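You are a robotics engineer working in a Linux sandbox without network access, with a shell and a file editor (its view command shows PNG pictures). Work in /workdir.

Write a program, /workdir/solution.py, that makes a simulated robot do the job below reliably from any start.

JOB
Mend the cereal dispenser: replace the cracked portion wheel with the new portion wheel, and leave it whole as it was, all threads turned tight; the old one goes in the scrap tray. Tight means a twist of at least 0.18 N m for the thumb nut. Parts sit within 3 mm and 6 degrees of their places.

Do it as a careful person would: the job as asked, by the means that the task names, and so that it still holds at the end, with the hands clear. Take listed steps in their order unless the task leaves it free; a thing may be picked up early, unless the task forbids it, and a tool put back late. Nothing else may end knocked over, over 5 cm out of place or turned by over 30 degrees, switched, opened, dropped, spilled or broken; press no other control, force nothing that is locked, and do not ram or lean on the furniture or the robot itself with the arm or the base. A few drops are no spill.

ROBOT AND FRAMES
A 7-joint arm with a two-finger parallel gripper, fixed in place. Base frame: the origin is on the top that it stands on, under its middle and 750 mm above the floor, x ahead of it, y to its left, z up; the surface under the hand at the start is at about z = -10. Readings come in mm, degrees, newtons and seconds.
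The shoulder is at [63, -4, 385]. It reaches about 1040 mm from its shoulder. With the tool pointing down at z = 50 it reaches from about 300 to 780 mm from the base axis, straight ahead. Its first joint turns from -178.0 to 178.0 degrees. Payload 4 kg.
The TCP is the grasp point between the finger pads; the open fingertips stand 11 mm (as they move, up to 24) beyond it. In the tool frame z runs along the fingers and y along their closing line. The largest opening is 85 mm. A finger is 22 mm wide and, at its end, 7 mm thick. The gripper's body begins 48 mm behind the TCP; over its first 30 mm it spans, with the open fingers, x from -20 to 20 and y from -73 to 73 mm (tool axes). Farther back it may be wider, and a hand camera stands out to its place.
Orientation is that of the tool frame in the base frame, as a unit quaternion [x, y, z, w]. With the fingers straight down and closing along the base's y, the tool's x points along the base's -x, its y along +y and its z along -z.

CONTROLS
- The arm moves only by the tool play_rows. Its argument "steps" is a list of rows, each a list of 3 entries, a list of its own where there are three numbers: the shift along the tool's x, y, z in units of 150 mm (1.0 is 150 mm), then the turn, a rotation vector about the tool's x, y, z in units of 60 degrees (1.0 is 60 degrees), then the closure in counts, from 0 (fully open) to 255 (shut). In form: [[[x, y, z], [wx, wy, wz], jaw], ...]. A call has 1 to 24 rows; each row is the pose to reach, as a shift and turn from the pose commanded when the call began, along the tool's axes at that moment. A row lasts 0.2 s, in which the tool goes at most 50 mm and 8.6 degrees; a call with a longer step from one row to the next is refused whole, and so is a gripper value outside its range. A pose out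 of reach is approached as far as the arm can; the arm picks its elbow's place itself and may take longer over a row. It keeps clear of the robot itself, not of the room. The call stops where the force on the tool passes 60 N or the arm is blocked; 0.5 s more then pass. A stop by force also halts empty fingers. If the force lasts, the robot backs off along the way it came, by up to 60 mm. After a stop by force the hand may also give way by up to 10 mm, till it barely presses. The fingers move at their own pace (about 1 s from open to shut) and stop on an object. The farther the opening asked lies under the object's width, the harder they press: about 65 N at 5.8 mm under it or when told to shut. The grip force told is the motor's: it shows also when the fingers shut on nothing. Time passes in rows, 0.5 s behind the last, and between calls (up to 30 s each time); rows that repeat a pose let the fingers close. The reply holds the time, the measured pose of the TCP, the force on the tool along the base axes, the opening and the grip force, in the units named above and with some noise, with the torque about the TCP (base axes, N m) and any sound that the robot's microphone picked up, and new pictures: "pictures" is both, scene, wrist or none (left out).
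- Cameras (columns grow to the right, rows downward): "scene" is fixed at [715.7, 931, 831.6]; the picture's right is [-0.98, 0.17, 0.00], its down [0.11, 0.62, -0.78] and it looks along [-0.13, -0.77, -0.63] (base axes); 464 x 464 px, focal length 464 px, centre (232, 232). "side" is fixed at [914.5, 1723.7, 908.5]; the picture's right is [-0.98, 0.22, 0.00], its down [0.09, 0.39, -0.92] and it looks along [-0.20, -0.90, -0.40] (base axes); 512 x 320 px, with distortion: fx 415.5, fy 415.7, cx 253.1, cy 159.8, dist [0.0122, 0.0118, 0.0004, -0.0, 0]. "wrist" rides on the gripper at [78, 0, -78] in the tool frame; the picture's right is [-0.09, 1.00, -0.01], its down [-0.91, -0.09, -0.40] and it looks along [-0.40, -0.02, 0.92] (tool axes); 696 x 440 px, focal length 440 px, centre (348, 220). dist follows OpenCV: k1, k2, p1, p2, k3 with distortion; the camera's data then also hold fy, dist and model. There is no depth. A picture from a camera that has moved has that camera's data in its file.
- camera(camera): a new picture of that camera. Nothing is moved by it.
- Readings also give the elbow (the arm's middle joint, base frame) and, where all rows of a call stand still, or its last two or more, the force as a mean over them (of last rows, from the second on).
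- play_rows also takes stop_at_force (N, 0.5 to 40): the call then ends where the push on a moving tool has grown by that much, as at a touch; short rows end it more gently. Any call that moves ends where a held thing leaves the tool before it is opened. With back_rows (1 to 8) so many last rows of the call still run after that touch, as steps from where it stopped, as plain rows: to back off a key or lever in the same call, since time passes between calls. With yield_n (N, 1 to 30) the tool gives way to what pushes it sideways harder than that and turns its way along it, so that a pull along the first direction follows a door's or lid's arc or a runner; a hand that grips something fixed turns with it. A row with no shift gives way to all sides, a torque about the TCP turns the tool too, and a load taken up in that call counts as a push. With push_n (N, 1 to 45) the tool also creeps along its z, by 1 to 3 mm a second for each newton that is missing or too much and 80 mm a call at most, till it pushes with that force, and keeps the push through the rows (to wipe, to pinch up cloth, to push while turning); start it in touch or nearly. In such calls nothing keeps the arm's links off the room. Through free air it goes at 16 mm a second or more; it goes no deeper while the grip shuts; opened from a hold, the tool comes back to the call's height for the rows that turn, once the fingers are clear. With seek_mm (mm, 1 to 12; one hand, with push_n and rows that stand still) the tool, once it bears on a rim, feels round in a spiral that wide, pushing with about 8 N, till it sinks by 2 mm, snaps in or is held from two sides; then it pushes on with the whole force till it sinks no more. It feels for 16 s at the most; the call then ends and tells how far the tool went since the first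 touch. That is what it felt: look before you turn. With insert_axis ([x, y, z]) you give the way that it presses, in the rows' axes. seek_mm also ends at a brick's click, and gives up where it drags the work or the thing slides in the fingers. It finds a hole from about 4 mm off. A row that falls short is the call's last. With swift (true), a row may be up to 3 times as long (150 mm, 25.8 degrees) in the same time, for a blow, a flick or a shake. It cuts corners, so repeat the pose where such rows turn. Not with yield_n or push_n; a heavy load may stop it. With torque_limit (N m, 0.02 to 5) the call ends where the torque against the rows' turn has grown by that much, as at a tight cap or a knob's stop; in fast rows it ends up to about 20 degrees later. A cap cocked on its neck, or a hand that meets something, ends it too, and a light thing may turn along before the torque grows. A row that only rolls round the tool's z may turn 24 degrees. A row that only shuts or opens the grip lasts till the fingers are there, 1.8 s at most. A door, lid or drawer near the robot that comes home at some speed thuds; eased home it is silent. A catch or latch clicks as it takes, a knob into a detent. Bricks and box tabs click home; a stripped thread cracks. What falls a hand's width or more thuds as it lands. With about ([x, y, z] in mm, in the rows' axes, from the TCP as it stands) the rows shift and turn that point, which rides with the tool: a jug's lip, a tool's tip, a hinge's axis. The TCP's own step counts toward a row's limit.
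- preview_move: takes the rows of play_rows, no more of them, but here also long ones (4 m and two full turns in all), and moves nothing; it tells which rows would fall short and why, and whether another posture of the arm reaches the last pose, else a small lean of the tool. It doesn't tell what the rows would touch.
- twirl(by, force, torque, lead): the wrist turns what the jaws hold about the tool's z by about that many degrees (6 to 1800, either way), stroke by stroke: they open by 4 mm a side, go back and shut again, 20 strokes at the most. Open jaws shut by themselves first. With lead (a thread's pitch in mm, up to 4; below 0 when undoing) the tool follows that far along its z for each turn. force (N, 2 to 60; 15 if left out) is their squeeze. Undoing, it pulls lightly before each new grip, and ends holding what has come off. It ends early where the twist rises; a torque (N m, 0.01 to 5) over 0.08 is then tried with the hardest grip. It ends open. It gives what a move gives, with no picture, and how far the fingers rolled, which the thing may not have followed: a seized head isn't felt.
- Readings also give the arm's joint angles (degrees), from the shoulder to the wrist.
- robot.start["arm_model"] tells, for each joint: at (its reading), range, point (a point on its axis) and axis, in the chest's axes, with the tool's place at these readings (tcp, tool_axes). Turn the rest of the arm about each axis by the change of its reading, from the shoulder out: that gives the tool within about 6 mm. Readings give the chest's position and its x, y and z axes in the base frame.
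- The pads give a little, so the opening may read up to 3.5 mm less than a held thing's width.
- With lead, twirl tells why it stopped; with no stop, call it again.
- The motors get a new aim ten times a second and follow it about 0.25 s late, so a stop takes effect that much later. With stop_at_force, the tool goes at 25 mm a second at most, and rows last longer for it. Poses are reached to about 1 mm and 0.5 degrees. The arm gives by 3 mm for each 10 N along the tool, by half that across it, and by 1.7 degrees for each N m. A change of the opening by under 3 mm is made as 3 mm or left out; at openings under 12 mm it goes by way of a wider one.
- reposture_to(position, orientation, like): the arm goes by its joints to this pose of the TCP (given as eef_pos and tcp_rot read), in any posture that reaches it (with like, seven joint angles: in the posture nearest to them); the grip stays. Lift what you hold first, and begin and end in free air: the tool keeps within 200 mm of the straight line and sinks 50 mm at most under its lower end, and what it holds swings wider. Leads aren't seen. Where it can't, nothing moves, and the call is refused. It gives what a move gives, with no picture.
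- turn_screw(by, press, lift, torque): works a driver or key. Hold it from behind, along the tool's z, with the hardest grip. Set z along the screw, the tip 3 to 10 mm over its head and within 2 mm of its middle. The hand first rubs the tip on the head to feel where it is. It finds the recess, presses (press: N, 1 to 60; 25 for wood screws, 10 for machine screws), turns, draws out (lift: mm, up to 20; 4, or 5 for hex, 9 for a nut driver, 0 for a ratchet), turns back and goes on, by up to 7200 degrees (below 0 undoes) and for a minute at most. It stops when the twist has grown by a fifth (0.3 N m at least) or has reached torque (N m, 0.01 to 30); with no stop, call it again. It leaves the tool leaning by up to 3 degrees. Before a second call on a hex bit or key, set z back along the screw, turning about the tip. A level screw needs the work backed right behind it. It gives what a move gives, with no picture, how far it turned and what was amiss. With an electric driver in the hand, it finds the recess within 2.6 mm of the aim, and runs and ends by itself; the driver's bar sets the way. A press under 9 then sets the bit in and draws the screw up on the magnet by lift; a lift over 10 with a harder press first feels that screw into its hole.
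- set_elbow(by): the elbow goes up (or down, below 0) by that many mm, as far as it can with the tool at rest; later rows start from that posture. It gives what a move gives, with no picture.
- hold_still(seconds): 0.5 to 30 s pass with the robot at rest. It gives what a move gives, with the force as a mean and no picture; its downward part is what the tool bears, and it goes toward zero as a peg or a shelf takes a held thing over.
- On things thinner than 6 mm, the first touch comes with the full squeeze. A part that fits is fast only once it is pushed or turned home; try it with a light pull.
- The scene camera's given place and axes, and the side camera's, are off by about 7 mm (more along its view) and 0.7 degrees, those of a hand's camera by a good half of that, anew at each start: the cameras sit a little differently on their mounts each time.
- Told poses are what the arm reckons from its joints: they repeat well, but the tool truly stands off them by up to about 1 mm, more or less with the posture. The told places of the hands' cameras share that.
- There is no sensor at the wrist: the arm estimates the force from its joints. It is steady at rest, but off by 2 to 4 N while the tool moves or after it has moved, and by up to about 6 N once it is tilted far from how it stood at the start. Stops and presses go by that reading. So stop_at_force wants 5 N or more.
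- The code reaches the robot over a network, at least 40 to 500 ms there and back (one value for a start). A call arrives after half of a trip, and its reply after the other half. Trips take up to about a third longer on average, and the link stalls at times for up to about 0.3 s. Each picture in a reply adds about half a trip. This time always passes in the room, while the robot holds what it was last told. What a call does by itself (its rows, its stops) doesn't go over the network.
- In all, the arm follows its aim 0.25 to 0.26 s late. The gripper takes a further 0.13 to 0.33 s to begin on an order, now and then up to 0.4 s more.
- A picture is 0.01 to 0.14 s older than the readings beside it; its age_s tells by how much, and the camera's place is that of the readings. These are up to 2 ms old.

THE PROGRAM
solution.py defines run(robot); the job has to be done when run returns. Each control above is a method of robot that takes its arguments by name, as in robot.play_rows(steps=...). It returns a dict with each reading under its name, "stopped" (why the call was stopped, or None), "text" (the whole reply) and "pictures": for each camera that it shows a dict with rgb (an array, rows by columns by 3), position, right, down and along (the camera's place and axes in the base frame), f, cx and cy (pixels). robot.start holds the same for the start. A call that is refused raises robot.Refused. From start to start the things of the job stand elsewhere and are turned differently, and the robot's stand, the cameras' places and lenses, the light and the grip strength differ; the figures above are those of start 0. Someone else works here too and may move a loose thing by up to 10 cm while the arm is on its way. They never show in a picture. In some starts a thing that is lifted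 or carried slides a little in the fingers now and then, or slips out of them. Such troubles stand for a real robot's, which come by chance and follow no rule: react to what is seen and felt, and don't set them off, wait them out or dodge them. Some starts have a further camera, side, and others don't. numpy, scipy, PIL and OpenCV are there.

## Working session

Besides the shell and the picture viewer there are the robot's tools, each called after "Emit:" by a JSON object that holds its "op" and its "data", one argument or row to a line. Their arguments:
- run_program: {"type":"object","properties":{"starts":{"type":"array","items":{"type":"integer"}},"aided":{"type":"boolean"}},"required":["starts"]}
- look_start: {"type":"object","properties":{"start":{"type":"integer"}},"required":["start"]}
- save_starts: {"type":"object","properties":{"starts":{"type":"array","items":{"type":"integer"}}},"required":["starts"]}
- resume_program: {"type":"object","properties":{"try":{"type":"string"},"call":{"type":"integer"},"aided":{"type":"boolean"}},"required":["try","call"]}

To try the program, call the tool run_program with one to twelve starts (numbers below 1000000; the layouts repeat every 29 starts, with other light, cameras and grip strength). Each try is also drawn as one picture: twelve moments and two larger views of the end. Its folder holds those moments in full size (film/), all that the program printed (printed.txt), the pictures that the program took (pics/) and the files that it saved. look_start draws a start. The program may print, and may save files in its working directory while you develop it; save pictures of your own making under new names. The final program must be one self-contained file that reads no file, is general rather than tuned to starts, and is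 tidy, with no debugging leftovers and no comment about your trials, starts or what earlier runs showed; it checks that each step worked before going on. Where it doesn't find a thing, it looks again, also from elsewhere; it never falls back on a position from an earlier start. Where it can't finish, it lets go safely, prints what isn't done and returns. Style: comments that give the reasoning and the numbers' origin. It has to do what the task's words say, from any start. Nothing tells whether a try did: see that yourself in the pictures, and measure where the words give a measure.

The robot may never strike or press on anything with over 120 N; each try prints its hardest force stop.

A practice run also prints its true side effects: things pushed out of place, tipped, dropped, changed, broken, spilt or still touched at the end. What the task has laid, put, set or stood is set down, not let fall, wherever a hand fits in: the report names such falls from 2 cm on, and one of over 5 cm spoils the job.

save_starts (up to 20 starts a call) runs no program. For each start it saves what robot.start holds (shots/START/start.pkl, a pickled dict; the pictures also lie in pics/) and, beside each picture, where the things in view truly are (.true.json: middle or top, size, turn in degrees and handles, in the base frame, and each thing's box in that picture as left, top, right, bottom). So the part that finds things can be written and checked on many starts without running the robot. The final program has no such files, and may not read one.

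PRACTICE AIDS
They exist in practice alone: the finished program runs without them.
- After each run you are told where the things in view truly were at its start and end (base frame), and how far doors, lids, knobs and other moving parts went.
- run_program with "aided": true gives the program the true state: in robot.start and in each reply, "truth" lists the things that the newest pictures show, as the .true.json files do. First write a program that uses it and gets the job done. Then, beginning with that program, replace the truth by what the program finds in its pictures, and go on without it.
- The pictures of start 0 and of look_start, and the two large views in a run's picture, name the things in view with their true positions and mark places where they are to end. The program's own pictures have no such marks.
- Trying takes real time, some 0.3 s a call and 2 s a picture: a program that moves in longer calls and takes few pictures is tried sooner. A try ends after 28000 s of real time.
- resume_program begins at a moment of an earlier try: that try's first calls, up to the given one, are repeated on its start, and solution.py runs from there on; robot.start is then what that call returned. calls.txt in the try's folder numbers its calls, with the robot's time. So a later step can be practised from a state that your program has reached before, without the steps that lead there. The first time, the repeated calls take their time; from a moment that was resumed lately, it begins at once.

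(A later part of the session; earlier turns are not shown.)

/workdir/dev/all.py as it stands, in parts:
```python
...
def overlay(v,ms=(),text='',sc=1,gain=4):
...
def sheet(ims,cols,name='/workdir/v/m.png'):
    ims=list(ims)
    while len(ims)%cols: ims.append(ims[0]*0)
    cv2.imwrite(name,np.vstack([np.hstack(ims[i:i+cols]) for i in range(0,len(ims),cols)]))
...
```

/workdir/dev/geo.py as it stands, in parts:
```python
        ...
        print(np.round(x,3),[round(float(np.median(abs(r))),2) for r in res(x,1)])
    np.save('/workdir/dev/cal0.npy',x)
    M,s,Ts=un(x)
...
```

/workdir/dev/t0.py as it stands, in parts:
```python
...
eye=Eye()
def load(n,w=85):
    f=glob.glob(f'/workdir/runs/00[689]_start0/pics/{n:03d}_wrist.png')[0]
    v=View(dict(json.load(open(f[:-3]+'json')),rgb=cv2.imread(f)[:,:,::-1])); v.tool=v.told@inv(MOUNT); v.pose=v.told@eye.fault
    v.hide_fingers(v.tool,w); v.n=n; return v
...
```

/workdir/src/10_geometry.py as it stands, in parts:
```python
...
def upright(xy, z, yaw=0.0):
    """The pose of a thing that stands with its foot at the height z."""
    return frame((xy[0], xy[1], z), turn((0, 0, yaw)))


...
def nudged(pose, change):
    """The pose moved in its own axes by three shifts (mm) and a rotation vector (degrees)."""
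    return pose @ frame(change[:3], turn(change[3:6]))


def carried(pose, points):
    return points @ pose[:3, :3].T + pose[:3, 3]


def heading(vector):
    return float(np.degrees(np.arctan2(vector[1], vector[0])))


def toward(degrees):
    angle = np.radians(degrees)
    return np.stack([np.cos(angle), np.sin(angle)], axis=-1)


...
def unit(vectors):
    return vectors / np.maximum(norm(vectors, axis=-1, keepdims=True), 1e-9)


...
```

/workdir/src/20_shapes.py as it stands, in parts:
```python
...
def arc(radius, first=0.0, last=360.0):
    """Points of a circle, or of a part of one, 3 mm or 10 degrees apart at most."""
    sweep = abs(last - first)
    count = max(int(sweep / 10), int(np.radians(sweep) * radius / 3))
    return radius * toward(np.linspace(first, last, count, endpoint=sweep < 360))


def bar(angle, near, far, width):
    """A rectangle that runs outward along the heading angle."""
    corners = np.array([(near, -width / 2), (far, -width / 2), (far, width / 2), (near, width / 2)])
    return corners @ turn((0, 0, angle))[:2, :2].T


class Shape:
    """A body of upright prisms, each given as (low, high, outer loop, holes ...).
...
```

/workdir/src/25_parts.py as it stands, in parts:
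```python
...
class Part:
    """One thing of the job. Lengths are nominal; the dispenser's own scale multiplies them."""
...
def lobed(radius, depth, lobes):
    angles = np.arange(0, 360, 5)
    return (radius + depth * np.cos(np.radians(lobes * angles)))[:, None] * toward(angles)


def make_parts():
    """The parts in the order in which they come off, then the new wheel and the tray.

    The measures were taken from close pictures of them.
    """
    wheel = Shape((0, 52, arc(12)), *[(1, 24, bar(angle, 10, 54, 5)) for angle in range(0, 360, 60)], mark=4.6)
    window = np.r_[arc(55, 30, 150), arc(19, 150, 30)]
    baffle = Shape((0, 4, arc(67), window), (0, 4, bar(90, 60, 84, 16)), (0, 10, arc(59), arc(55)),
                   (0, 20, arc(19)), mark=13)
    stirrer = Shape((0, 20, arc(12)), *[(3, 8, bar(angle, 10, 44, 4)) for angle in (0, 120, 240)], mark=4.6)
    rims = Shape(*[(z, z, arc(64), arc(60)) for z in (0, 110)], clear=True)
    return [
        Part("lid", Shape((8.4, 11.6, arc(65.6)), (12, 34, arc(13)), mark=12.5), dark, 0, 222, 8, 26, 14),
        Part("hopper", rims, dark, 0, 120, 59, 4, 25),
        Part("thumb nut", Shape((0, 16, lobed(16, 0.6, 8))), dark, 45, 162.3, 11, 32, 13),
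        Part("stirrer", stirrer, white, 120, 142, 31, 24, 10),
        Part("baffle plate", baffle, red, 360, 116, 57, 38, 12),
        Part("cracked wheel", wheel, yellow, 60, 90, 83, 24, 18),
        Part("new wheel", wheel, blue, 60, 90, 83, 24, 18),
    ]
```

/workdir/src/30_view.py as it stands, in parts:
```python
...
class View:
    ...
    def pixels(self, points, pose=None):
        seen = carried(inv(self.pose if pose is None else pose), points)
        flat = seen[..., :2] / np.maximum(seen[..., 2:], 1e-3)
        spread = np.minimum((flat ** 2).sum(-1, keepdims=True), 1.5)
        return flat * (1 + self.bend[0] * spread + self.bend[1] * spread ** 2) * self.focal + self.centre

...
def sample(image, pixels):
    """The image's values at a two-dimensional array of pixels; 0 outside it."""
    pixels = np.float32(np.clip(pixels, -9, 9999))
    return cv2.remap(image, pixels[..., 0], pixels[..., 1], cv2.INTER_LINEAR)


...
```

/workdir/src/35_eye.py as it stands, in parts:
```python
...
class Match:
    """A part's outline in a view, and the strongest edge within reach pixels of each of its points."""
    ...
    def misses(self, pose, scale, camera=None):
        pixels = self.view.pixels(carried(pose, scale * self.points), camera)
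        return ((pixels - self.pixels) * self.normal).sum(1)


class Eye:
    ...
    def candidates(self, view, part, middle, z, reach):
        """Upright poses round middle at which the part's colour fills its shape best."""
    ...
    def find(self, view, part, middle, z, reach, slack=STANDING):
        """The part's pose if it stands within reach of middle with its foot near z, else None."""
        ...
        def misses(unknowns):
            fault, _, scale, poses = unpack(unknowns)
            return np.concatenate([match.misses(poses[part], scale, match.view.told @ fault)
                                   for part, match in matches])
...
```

View /workdir/v/m.png

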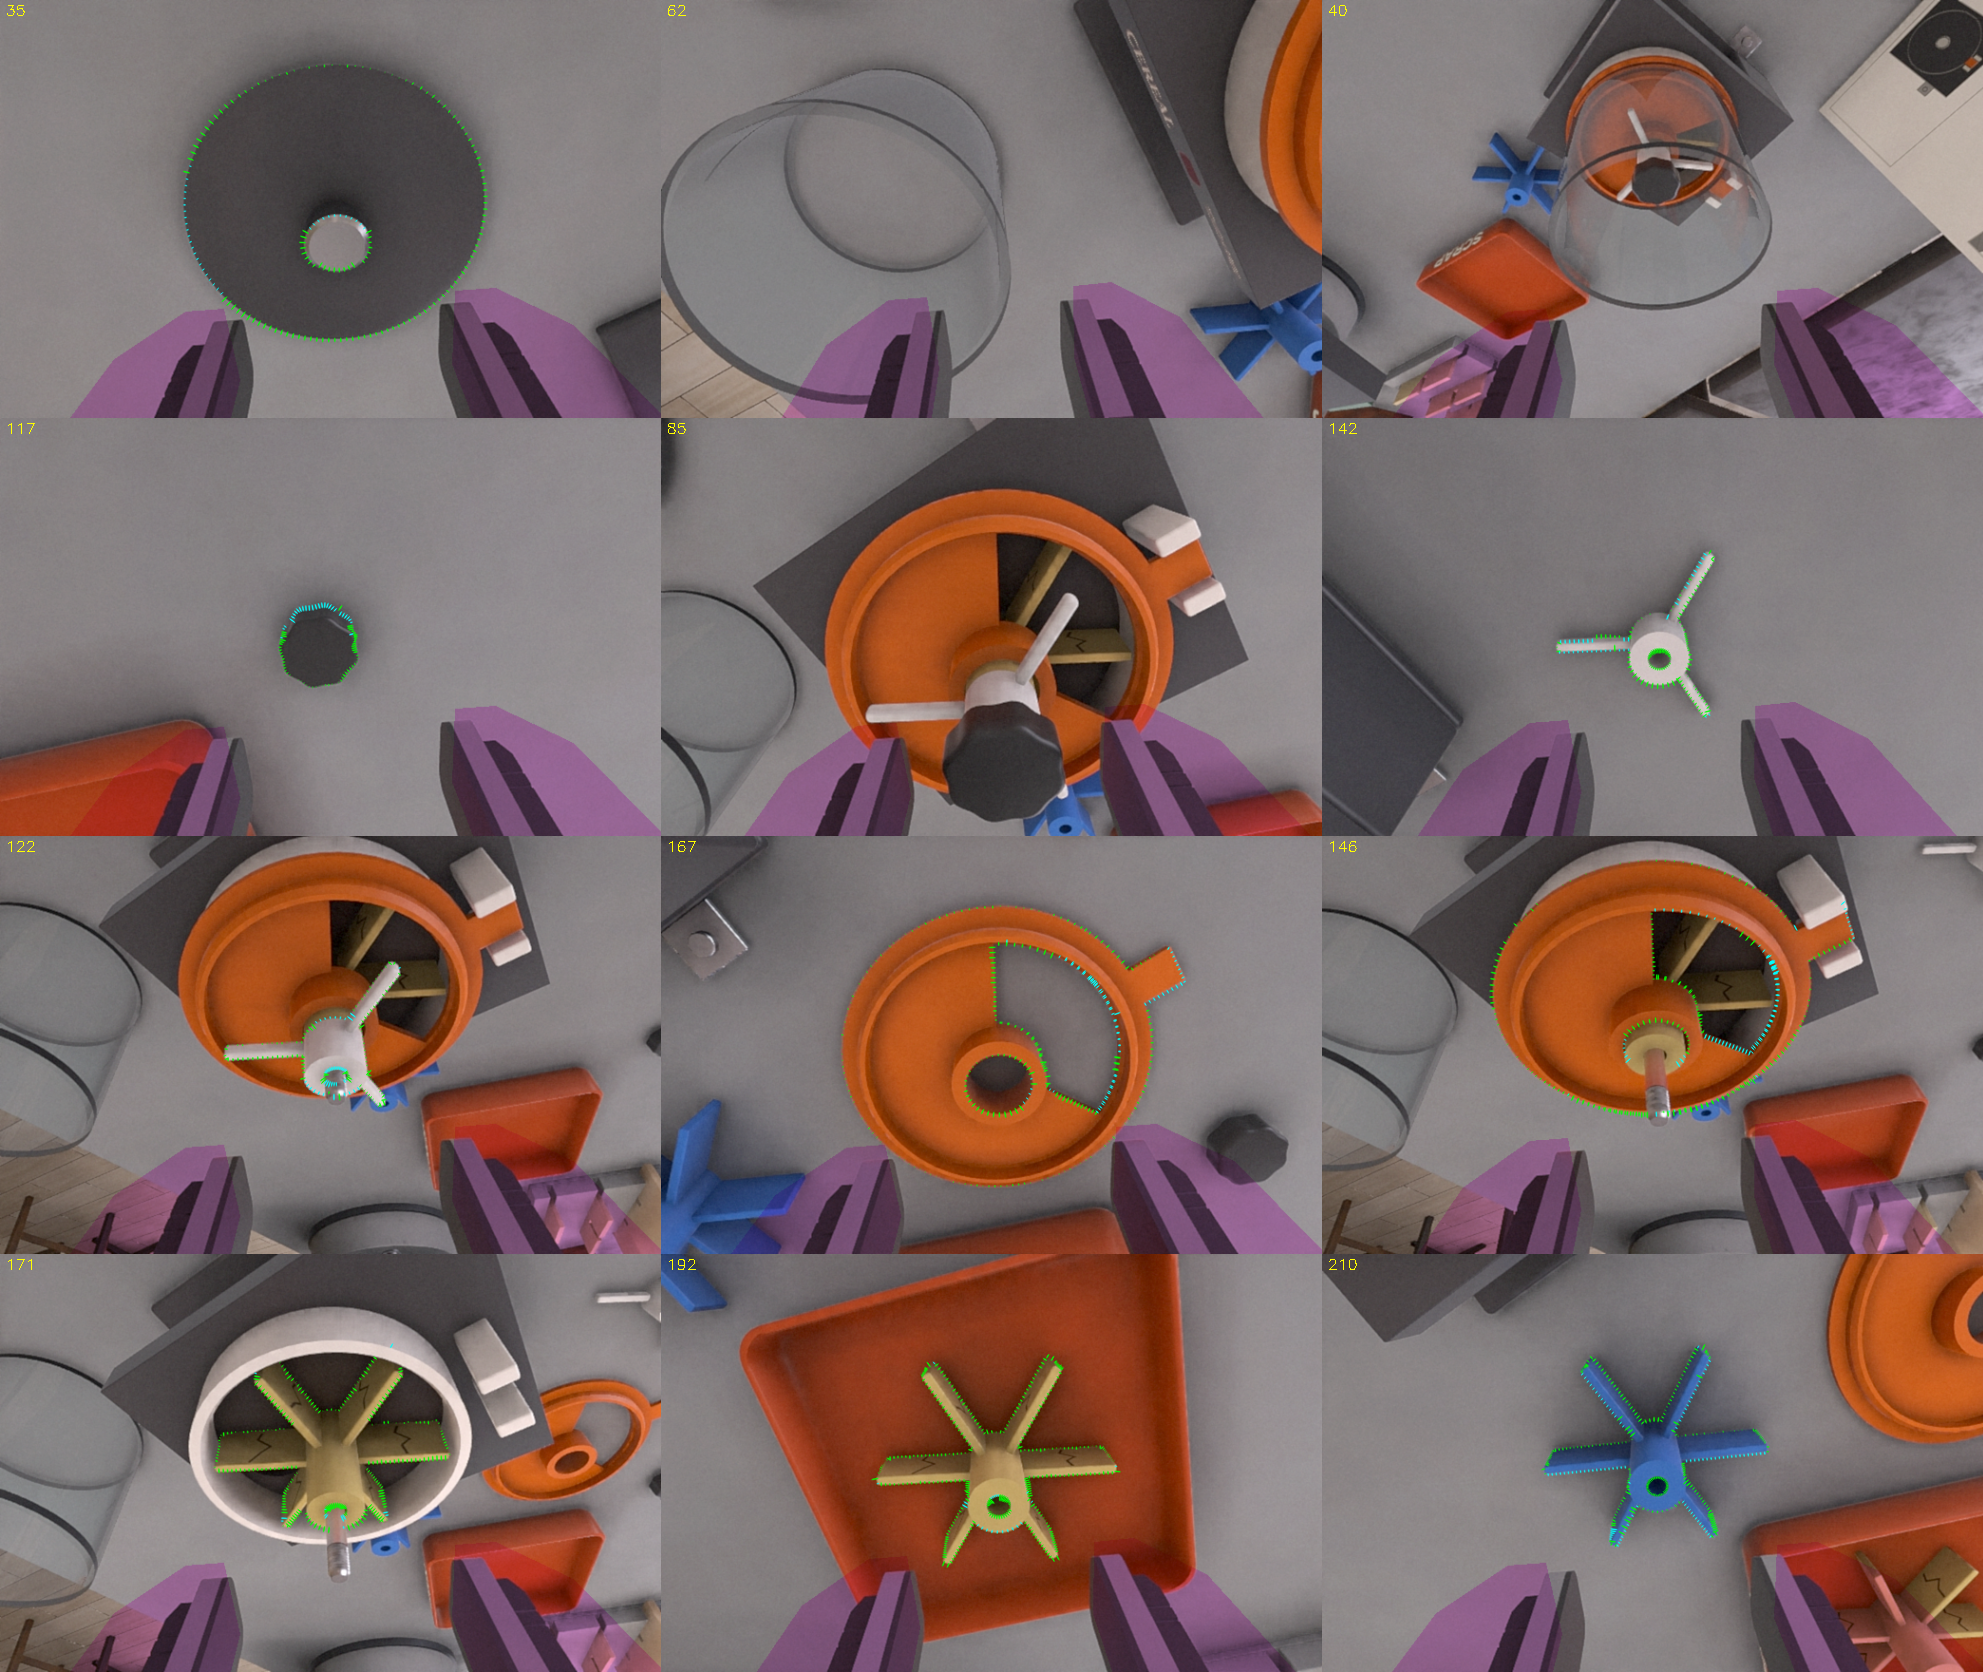

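```bash
cd /workdir && cat > dev/tune.py <<'E'
def tune(part,make,par,obs,rounds=(0.6,0.3,0.3,0.15,0.1)):
    """obs: [eye,view,pose,slack]"""
    def cost(p):
        part.shape=make(**p); c=[]
        for e,v,pose,sl in obs:
            m=Match(v,part,pose,e.scale,5); r=m.misses(pose,e.scale); c.append(np.log1p((r/.8)**2).mean())
        return np.mean(c)
    for st in rounds:
        part.shape=make(**par); sup=[]
        for o in obs: o[2],q=o[0].fit(o[1],part,o[2],o[3]); sup.append(q)
        best=cost(par)
        for k in par:
            for d in (st,-st):
                moved=False
                for _ in range(6):
                    q=dict(par); q[k]=round(q[k]+d,2); c=cost(q)
                    if c>=best-1e-4: break
                    par,best,moved=q,c,True
                if moved: break
    part.shape=make(**par)
    print(part.name,round(best,3),par,np.array(sup))
    return par
MAKE=dict(
lid=(lambda r,lo,hi,m:Shape((lo,hi,arc(r)),(12,34,arc(13)),mark=m),dict(r=65.6,lo=8.4,hi=11.6,m=12.5)),
wheel=(lambda hr,lo,hi,far,w,m:Shape((0,52,arc(hr)),*[(lo,hi,bar(a,10,far,w)) for a in range(0,360,60)],mark=m),dict(hr=12,lo=1,hi=24,far=54,w=4,m=4.6)),
baffle=(lambda r,ri,w0,br,far,tw,h,t,m:Shape((0,t,arc(r),np.r_[arc(ri,w0,180-w0),arc(br,180-w0,w0)]),(0,t,bar(90,60,far,tw)),(0,h,arc(59),arc(ri)),(0,20,arc(br)),mark=m),dict(r=67,ri=55,w0=30,br=19,far=84,tw=16,h=12,t=4,m=13)),
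stirrer=(lambda hr,lo,hi,far,w,m:Shape((0,20,arc(hr)),*[(lo,hi,bar(a,10,far,w)) for a in (0,120,240)],mark=m),dict(hr=12,lo=2,hi=8,far=44,w=4,m=4.6)),
nut=(lambda r,d,lo,hi:Shape((lo,hi,lobed(r,d,8))),dict(r=16,d=.6,lo=1,hi=16)),
hopper=(lambda ro,ri,lo,hi:Shape(*[(z,z,arc(ro),arc(ri)) for z in (lo,hi)],clear=True),dict(ro=64,ri=60,lo=0,hi=110)))
E
cat > /tmp/a.py <<'E'
__name__='x'
exec(open('/workdir/dev/t0.py').read()); exec(open('/workdir/dev/tune.py').read())
x=np.load('dev/cal0.npy'); eye.fault=nudged(np.eye(4),x[:6]); eye.scale=.9365; eye.table=-9.5
SL=np.array([3,3,.3,.2,.2,3])
def ob(part,lst):
    out=[]
    for n,w,z,*g in lst:
        v=load(n,w); z=eye.table+z*eye.scale
        if z>50:
            p,q=max([eye.fit(v,part,upright(x[6:8],z,y),SL) for y in (-143,-128,-113)[:3 if part is nut else 1]],key=lambda t:t[1])
        elif g: p=eye.candidates(v,part,v.tool[:2,3],z,100)[0]; print(p[:2,3]); p,q=eye.fit(v,part,p,Eye.STANDING); print(q)
        else: p=eye.find(v,part,v.tool[:2,3],z,100)
        out.append([eye,v,p,SL])
    return out
ims=[]
for part,k,lst in((lid,'lid',[(3,85,222),(7,85,222),(11,85,222),(14,85,222),(18,85,222),(23,48,222),(35,48,0)]),
  (hop,'hopper',[(40,48,120),(44,48,120),(49,28,120),(62,28,0,1)]),
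  (nut,'nut',[(68,80,162.3),(72,80,162.3),(77,80,162.3),(80,80,162.3),(117,48,0),(85,48,162.3),(88,48,162.3)]),
  (sti,'stirrer',[(122,48,142),(126,48,142),(131,38,142),(142,38,0)]),
  (baf,'baffle',[(146,38,116),(150,38,116),(85,48,116),(88,48,116),(156,54,116),(167,54,0)]),
  (old,'wheel',[(171,54,90),(175,54,90),(182,38,90),(192,38,4)]),(new,'wheel',[(210,38,0),(245,38,90)])):
    o=ob(part,lst); tune(part,*MAKE[k],o)
    if part not in(lid,new): ims+=[overlay(v,[(part,p,eye.scale)],str(v.n),.7) for _,v,p,_ in o[-2:]]
sheet(ims,4)
E
time python /tmp/a.py
```

```text
9 0.6455696202531646 0.9424389541718158 -10.716686944001404 [ 1.59 -1.95  9.79] [553.82 143.57] -142.66762657629766
lid 0.565 {'r': 65.6, 'lo': 10.35, 'hi': 11.7, 'm': 13.05} [0.76 0.86 0.75 0.78 0.71 0.68 0.94]
[470.08 326.5 ]
0.3852813852813853
hopper 1.298 {'ro': 64, 'ri': 59.9, 'lo': 0, 'hi': 109.75} [0.53 0.63 0.46 0.38]
thumb nut 0.85 {'r': 15.9, 'd': 0.55, 'lo': 0.7, 'hi': 16.1} [0.54 0.65 0.93 0.57 0.57 0.59 0.65]
stirrer 0.366 {'hr': 12.15, 'lo': 1.7, 'hi': 6.2, 'far': 43.6, 'w': 4, 'm': 4.5} [0.91 0.91 0.86 0.88]
baffle plate 0.33 {'r': 67, 'ri': 53.35, 'w0': 30.15, 'br': 19.25, 'far': 84.15, 'tw': 15.25, 'h': 11.8, 't': 3.85, 'm': 13.45} [0.82 1.   0.7  0.69 0.83 0.91]
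cracked wheel 0.3 {'hr': 12.35, 'lo': 0.8, 'hi': 23.9, 'far': 53.95, 'w': 4, 'm': 4.4} [0.84 0.82 0.82 1.  ]
new wheel 0.223 {'hr': 12.15, 'lo': 0.65, 'hi': 23.85, 'far': 53.7, 'w': 3.85, 'm': 4.45} [0.97 0.78]
real	0m22.208s
user	0m22.057s
sys	0m0.306s
```

View /workdir/v/m.png

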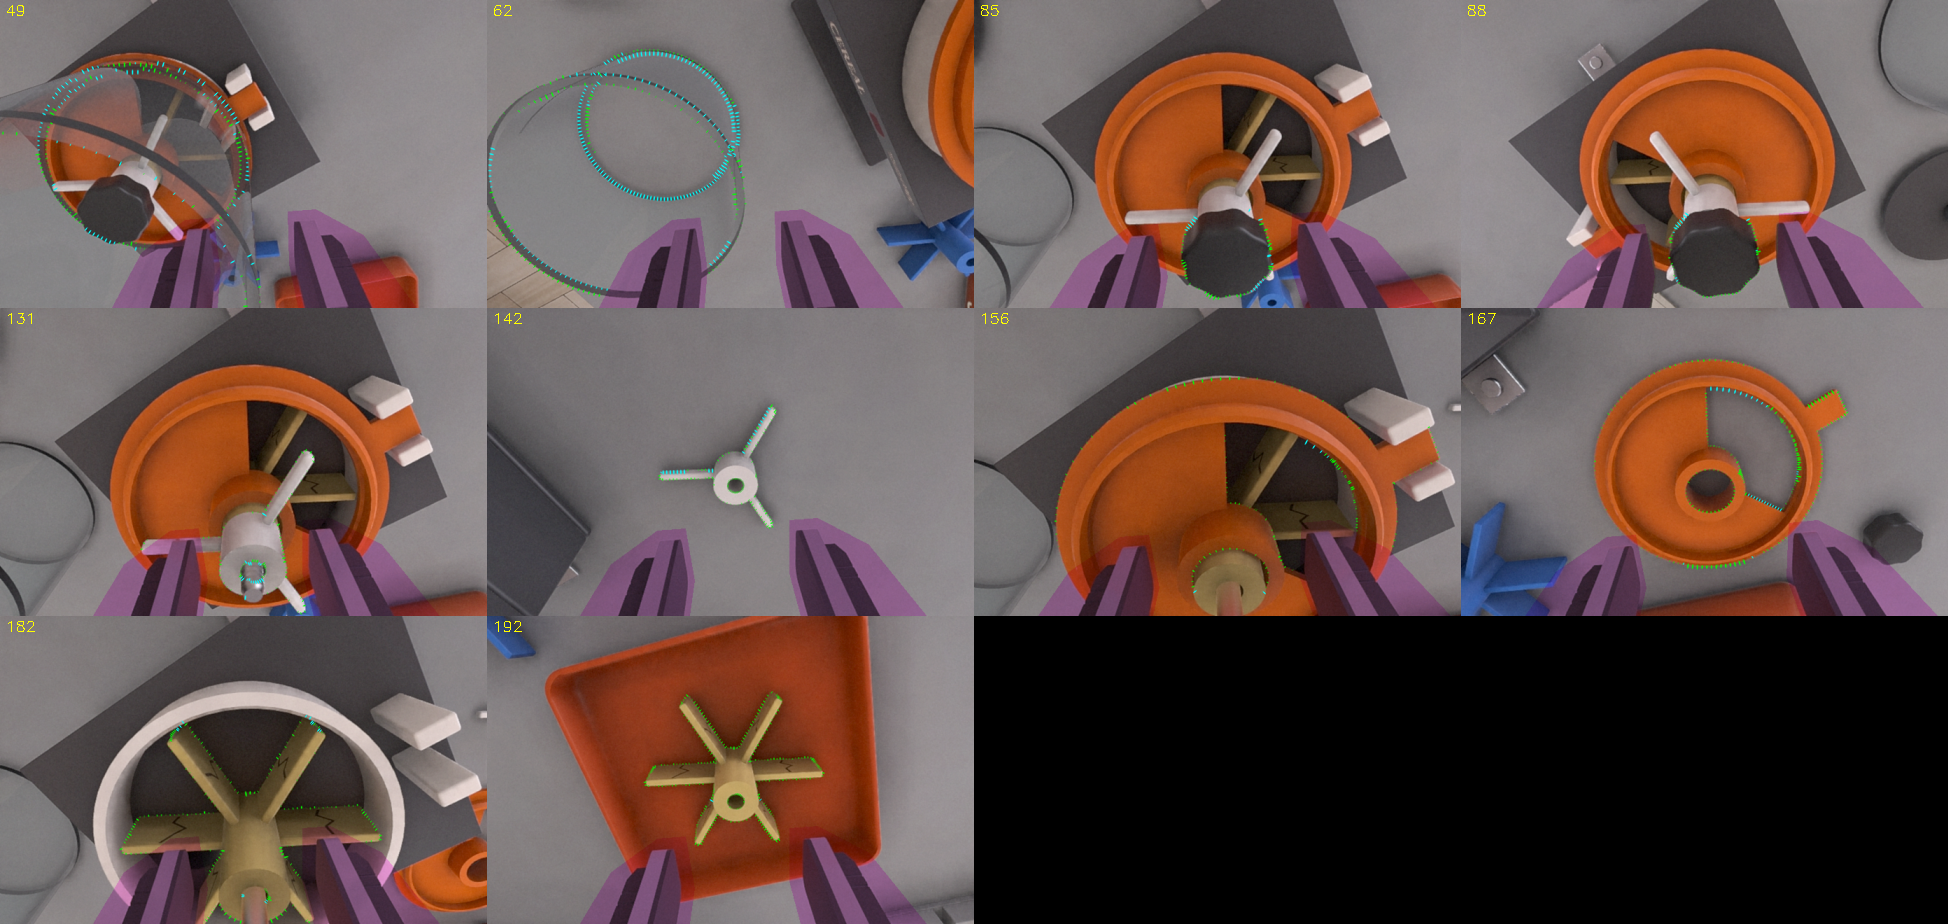

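```bash
cd /workdir && python - <<'E'
p='/workdir/src/25_parts.py'; s=open(p).read()
a=s.index('    wheel = Shape('); b=s.index('    rims = ')
s=s[:a]+'''    wheel = Shape((0, 52, arc(12.2)), *[(0.7, 23.9, bar(angle, 10, 53.8, 4)) for angle in range(0, 360, 60)],
                  mark=4.45)
    window = np.r_[arc(53.4, 30, 150), arc(19.2, 150, 30)]
    baffle = Shape((0, 3.9, arc(67), window), (0, 3.9, bar(90, 60, 84.1, 15.3)), (0, 11.8, arc(59), arc(53.4)),
                   (0, 20, arc(19.2)), mark=13.4)
    stirrer = Shape((0, 20, arc(12.1)), *[(1.7, 6.2, bar(angle, 10, 43.6, 4)) for angle in (0, 120, 240)],
                    mark=4.5)
'''+s[b:]
s=s.replace("(8.4, 11.6, arc(65.6)), (12, 34, arc(13)), mark=12.5","(9.5, 11.7, arc(65.6)), (12, 34, arc(13)), mark=13").replace("(0, 16, lobed(16, 0.6, 8))","(0.7, 16, lobed(15.9, 0.55, 8))")
open(p,'w').write(s)
E
cat > /tmp/a.py <<'E'
__name__='x'
exec(open('/workdir/dev/t0.py').read())
for part,n,w,z in((lid,35,48,0),(hop,62,28,0),(hop,40,48,120),(hop,44,48,120),(nut,117,48,0),(sti,142,38,0),(sti,122,48,142),(baf,167,54,0),(baf,146,38,116),(baf,150,38,116),(baf,156,54,116),(baf,85,48,116),(baf,88,48,116),(baf,68,85,116),(baf,72,85,116),(old,171,54,90),(old,175,54,90),(old,182,38,90),(old,192,38,4),(new,210,38,0)):
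    v=load(n,w); z=eye.table+z*eye.scale
    p=eye.candidates(v,part,v.tool[:2,3],z,100)[0] if z<50 else upright(D,z,-143)
    p,q=eye.fit(v,part,p,Eye.LOOSE)
    print(part.name,n,round(q,2),p[:2,3],round(p[2,3]-z,1),np.degrees(p[:2,2]), 'tool tilt',np.degrees(v.tool[:2,2]))
E
python /tmp/a.py
```

```text
9 0.7745664739884393 0.9383154462732601 -10.103625258741767 [ 1.52 -1.39 10.76] [553.84 143.62] -142.58837574763427
lid 35 0.95 [620.16 379.68] 0.6 [ 0.12 -0.15] tool tilt [-0.16 -0.26]
hopper 62 0.44 [466.91 328.92] -0.2 [ 1.55 -0.84] tool tilt [ 0.01 -0.05]
hopper 40 0.53 [553.55 142.69] 0.1 [0.31 1.97] tool tilt [ -2.81 -15.9 ]
hopper 44 0.63 [554.34 144.96] 0.5 [ 0.29 -0.66] tool tilt [ 2.6  -2.41]
thumb nut 117 0.89 [ 446.11 -164.27] -5.4 [4.17 3.99] tool tilt [ 0.09 -0.2 ]
stirrer 142 0.88 [599.69 -50.11] 0.8 [-0.2  -0.03] tool tilt [-0.18 -0.22]
stirrer 122 0.92 [554.88 144.36] 1.5 [-0.3  -0.23] tool tilt [-20.82  -3.77]
baffle plate 167 0.92 [477.67 -51.33] -0.1 [-0.52 -0.12] tool tilt [ 0.01 -0.29]
baffle plate 146 0.81 [553.26 143.19] 0.0 [-0.88 -0.26] tool tilt [-20.69  -4.03]
baffle plate 150 1.0 [553.83 143.43] 0.0 [-0.36 -0.08] tool tilt [17.91  2.94]
baffle plate 156 0.82 [552.83 142.95] -0.1 [-0.61 -0.29] tool tilt [ 0.01 -0.37]
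baffle plate 85 0.71 [553.15 143.34] 0.2 [-0.27 -0.19] tool tilt [-0.04 -0.19]
baffle plate 88 0.68 [554.59 144.11] 0.3 [0.5  0.22] tool tilt [ 0.19 -0.24]
baffle plate 68 0.79 [554.06 143.21] -0.2 [ 0.29 -0.64] tool tilt [ 1.35 -6.53]
baffle plate 72 0.77 [553.36 143.38] 0.0 [-0.56 -0.24] tool tilt [-20.63  -3.75]
cracked wheel 171 0.85 [553.93 144.44] 0.4 [-0.57 -0.3 ] tool tilt [-20.64  -3.62]
cracked wheel 175 0.9 [553.02 144.37] 0.9 [ 1.51 -0.14] tool tilt [17.85  3.19]
cracked wheel 182 0.83 [553.51 144.13] 0.4 [-0.34 -0.31] tool tilt [ 0.03 -0.14]
cracked wheel 192 0.99 [310.74 -68.44] 1.6 [-0.6 -0.2] tool tilt [ 0.05 -0.17]
new wheel 210 0.98 [402.93  81.57] -0.3 [-0.37 -0.19] tool tilt [-0.18 -0.32]
```

```bash
cd /workdir && cat > /tmp/a.py <<'E'
__name__='x'
exec(open('/workdir/dev/t0.py').read())
ims=[]
top=Part('t',Shape((110,110,arc(64),arc(60)),clear=True),dark)
for n,w,z in((62,28,0),(44,48,120),(55,4,None),(49,28,120)):
    v=load(n,w)
    if z is None: p=upright(D,v.tool[2,3]+1-103)
    else:
        z=eye.table+z*eye.scale; p=eye.candidates(v,hop,v.tool[:2,3],z,100)[0] if z<50 else upright(D,z,-143)
    p,q=eye.fit(v,top,p,np.array([5,5,5,.2,.2,0])); print(q,p[:3,3])
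    im=overlay(v,[],sc=1.4)
    for zz in(0,110):
      for r in(60,64):
        for u in v.pixels(carried(p,eye.scale*np.c_[arc(r),np.full(len(arc(r)),zz)]))[::3]: cv2.circle(im,tuple(np.int32(((u+.5)*1.4-.5)*16)),16,(0,255,0),-1,cv2.LINE_AA,4)
    ims.append(im[:,:700])
sheet(ims,2)
E
python /tmp/a.py
```

```text
9 0.7745664739884393 0.9383154462732601 -10.103625258741767 [ 1.52 -1.39 10.76] [553.84 143.62] -142.58837574763427
0.599009900990099 [469.64 327.7   -9.24]
0.592156862745098 [554.87 143.85 103.41]
0.3088803088803089 [553.02 141.73 169.37]
0.48906048906048905 [553.95 143.35  98.89]
```

View /workdir/v/m.png

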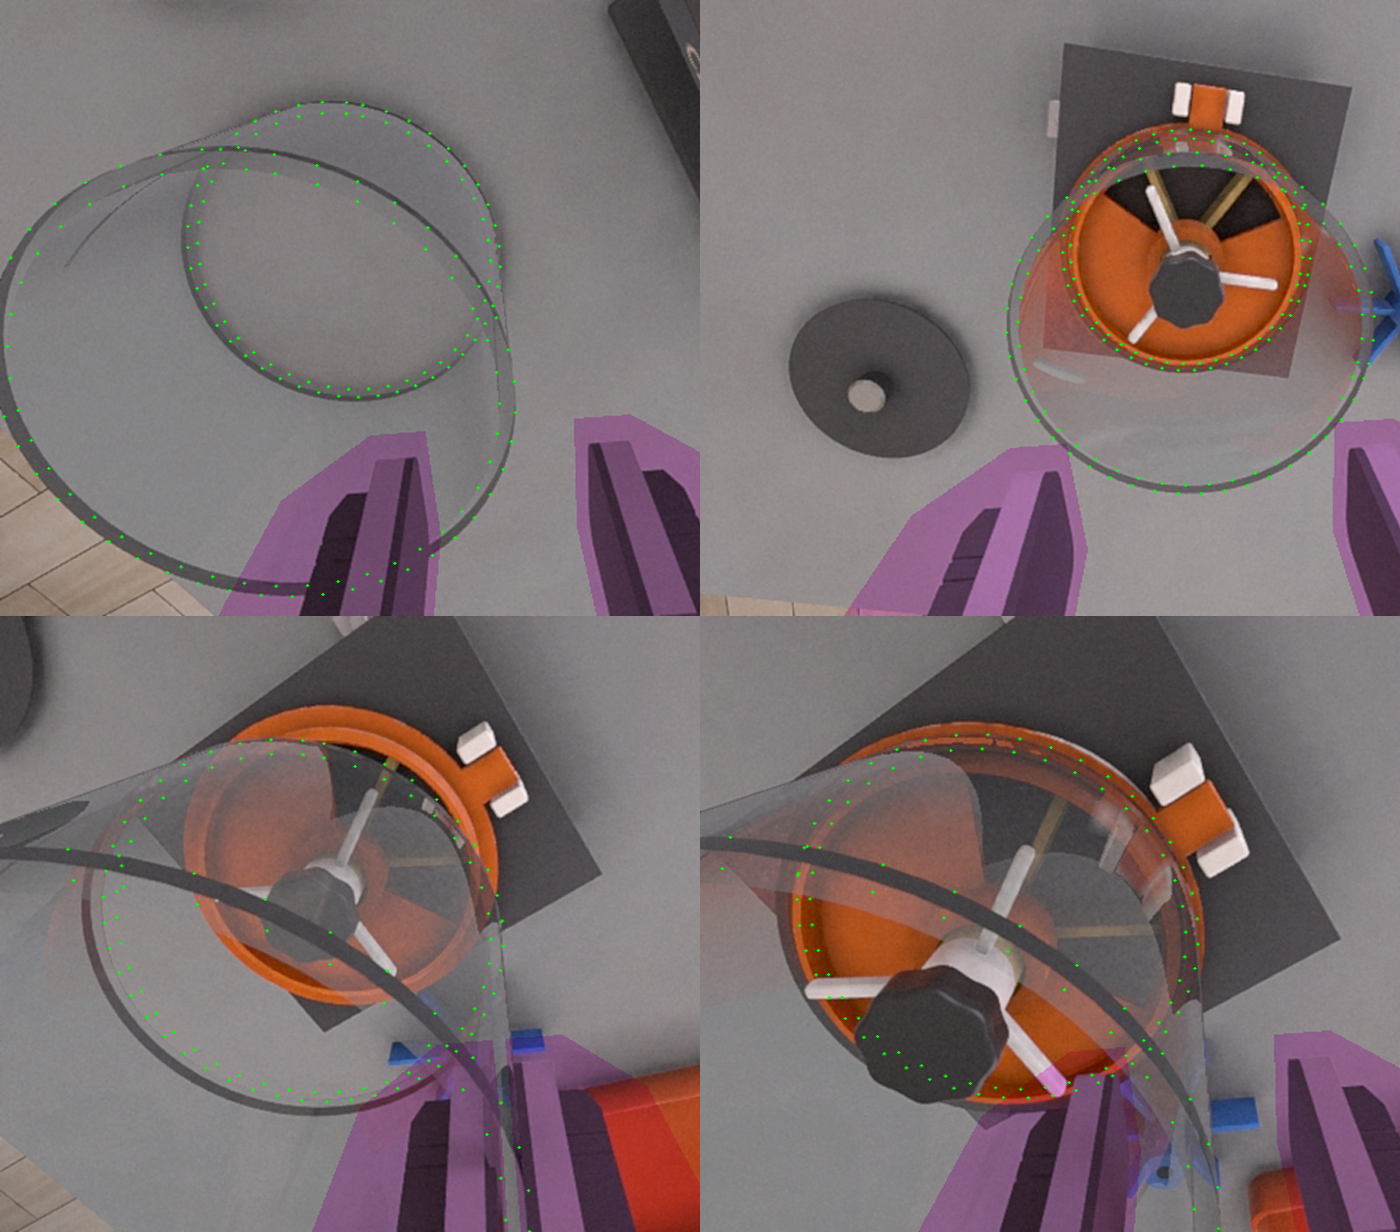

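```bash
cd /workdir && cat > /tmp/a.py <<'E'
__name__='x'
exec(open('/workdir/dev/t0.py').read())
class Glass(Shape):
    def __init__(self, outer, inner, height, a, b):
        super().__init__((height, height, arc(outer), arc(inner)), clear=True)
        self.bands=[(1,(outer,height),(outer,height-a)),(-1,(outer,height),(inner,height)),(-1,(inner,0),(inner,b))]
    def outline(self, eye):
        radial=np.c_[toward(np.arange(0,360,2)),np.zeros(180)]
        facing=(unit(eye[:2]-self.radius*radial[:,:2])*radial[:,:2]).sum(1)
        rows=[]
        for side,*ends in self.bands:
            out=radial[side*facing>.3]
            first,second=(r*out+(0,0,z) for r,z in ends)
            along=np.cross((0,0,1),out)
            rows+=[[first,along,unit(first-second)],[second,along,unit(second-first)]]
        return np.hstack(rows)
exec(open('/workdir/dev/tune.py').read())
ims=[];obs=[]
hop.shape=Glass(64,60,110,4,4)
for n,w,z in((62,28,0),(44,48,120),(55,4,None),(49,28,120),(40,48,120),(51,4,120)):
    v=load(n,w)
    if z is None: p=upright(D,v.tool[2,3]+1-103)
    else:
        z=eye.table+z*eye.scale; p=eye.candidates(v,hop,v.tool[:2,3],z,100)[0] if z<50 else upright(D,z,-143)
    sl=np.array([5,5,3,2,2,0]) if z is None else np.array([5,5,.3,.2,.2,0])
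    p0=p;p,q=eye.fit(v,hop,p,sl); print(q,p0[:3,3],p[:3,3],np.degrees(p[:2,2]))
    obs.append([eye,v,p,sl])
tune(hop,Glass,dict(outer=64,inner=60,height=110,a=4,b=4),obs)
sheet([overlay(v,[(hop,p,eye.scale)],sc=1.2)[:,:640] for _,v,p,_ in obs],3)
E
python /tmp/a.py
```

```text
9 0.7745664739884393 0.9383154462732601 -10.103625258741767 [ 1.52 -1.39 10.76] [553.84 143.62] -142.58837574763427
0.4334862385321101 [470.08 328.5  -10.1 ] [467.13 327.52  -9.81] [1.   0.01]
0.5733333333333334 [555.   144.   102.49] [554.44 144.53 102.7 ] [ 0.13 -0.19]
0.78125 [555.  144.  172.8] [558.79 139.89 184.16] [-0.42 -0.37]
0.270042194092827 [555.   144.   102.49] [552.22 146.18 102.86] [ 0.7  -0.78]
0.55 [555.   144.   102.49] [554.04 143.93 102.44] [ 0.05 -0.07]
0.2727272727272727 [555.   144.   102.49] [550.62 146.16 102.83] [ 0.94 -0.21]
hopper 0.954 {'outer': 64, 'inner': 60.1, 'height': 110, 'a': 5.15, 'b': 4.5} [0.5  0.58 0.76 0.61 0.54 0.64]
```

View /workdir/v/m.png

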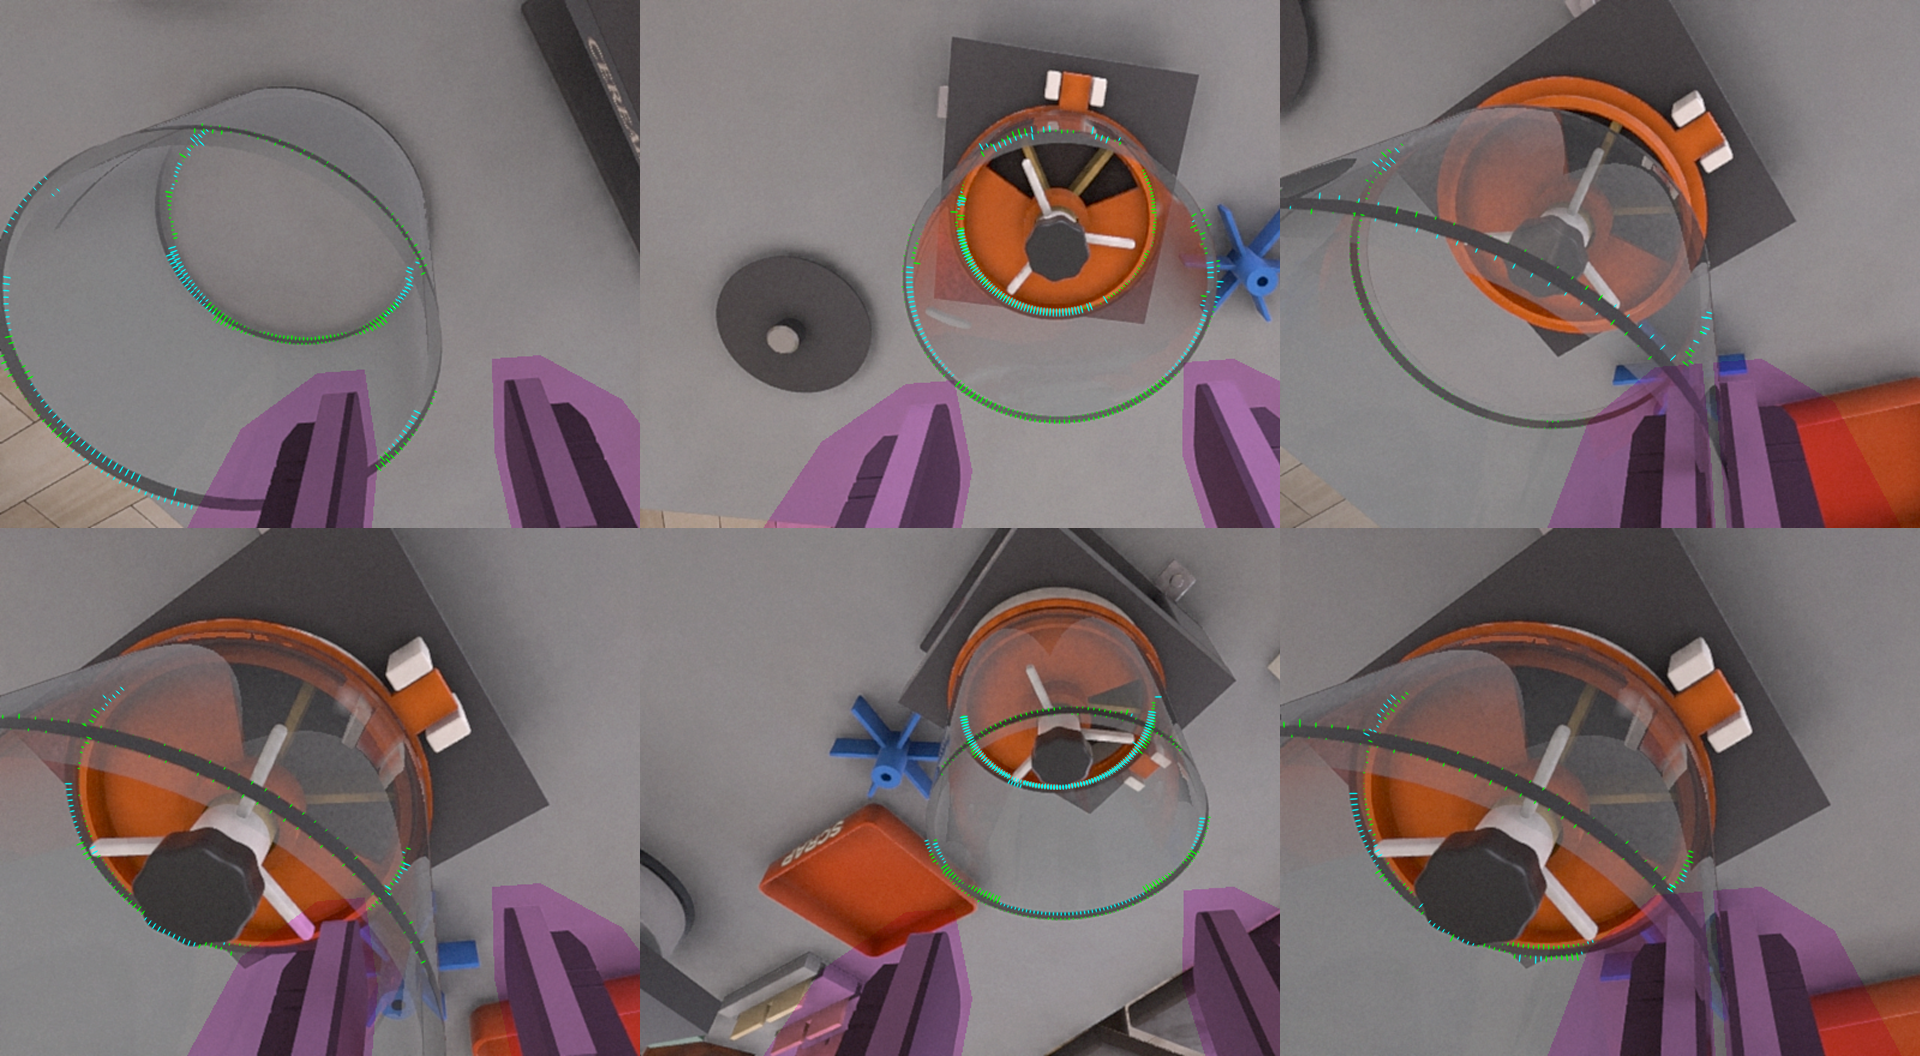

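```bash
cd /workdir && grep -a "TRUE cereal hopper\|hopper" runs/006_start0/printed.txt runs/008_start0/printed.txt runs/012_start0/printed.txt | cut -c1-200 | head -5; cat > /tmp/a.py <<'E'
__name__='x'
exec(open('/workdir/dev/t0.py').read())
seat=upright((554,143.8),eye.table+120*eye.scale); G=inv(load(51).tool)@seat
ims=[]
for n in (55,62,122):
    v=load(n,4); p=load(min(n,62)).tool@G
    if n>=62: p=upright(p[:2,3],eye.table)
    print(p[:3,3]); h=heading(v.pose[:2,3]-p[:2,3])
    for r,a0 in((64,0),(60,180)):
        A,Z=np.meshgrid(h+a0+np.linspace(-110,110,330),np.arange(130,-20,-.2))
        P=np.dstack([r*toward(A),Z]); im=sample(v.rgb,v.pixels(carried(p,P*eye.scale)))
        im=np.ascontiguousarray(np.clip((im[:,:,::-1]-40)*2.4,0,255).astype(np.uint8))
        for z in (0,10,100,110):
            for x in range(0,330,30): cv2.line(im,(x,int((130-z)*5)),(x+4,int((130-z)*5)),(0,255,0) if z in(0,110) else (0,255,255))
        ims.append(im)
sheet(ims,6)
E
python /tmp/a.py
```

```text
runs/006_start0/printed.txt:at hopper t 55.2 p [564.2, 85.6, 204.0] err [-1.  -0.8 -1. ] rerr [ 0.2 -0.1  0.1] yaw 10.1 F [1.2, 1.3, 1.2] T [-0.1, 0.26, -0.09] w 30.0 g 0.1 stop None ["joints allow a 
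runs/006_start0/printed.txt:{'name': 'cereal hopper', 'centre': [554.0, 142.0, 225.0], 'size': [120.0, 120.0, 103.0], 'yaw': -142.0, 'tilt': 0, 'foot_top_z': [173.0, 277.0]}
runs/012_start0/printed.txt:   TRUE cereal hopper ([554.0, 143.0, 175.0], -141.0, 0, [124.0, 227.0])
runs/012_start0/printed.txt:cereal hopper off (3, 0) left 5.7 t 885.1 p [567.7, 86.8, 210.7] err [0. 0. 0.] rerr [0. 0. 0.] yaw 9.8 F [-0.2, 1.5, 0.4] T [-0.18, 0.44, 0.02] w 4.8 g 61.4 stop stopped i
runs/012_start0/printed.txt:cereal hopper off (0, 3) left -3.0 t 890.0 p [565.0, 90.0, 204.1] err [ 0.4 -0.8  2.1] rerr [-0.1 -0.4 -0. ] yaw 9.8 F [-2.8, -0.2, 4.7] T [-0.19, 0.09, 0.11] w 4.8 g 62.1 
9 0.7745664739884393 0.9383154462732601 -10.103625258741767 [ 1.52 -1.39 10.76] [553.84 143.62] -142.58837574763427
[554.24 143.13 172.51]
[469.95 330.01 -10.1 ]
[469.95 330.01 -10.1 ]
```

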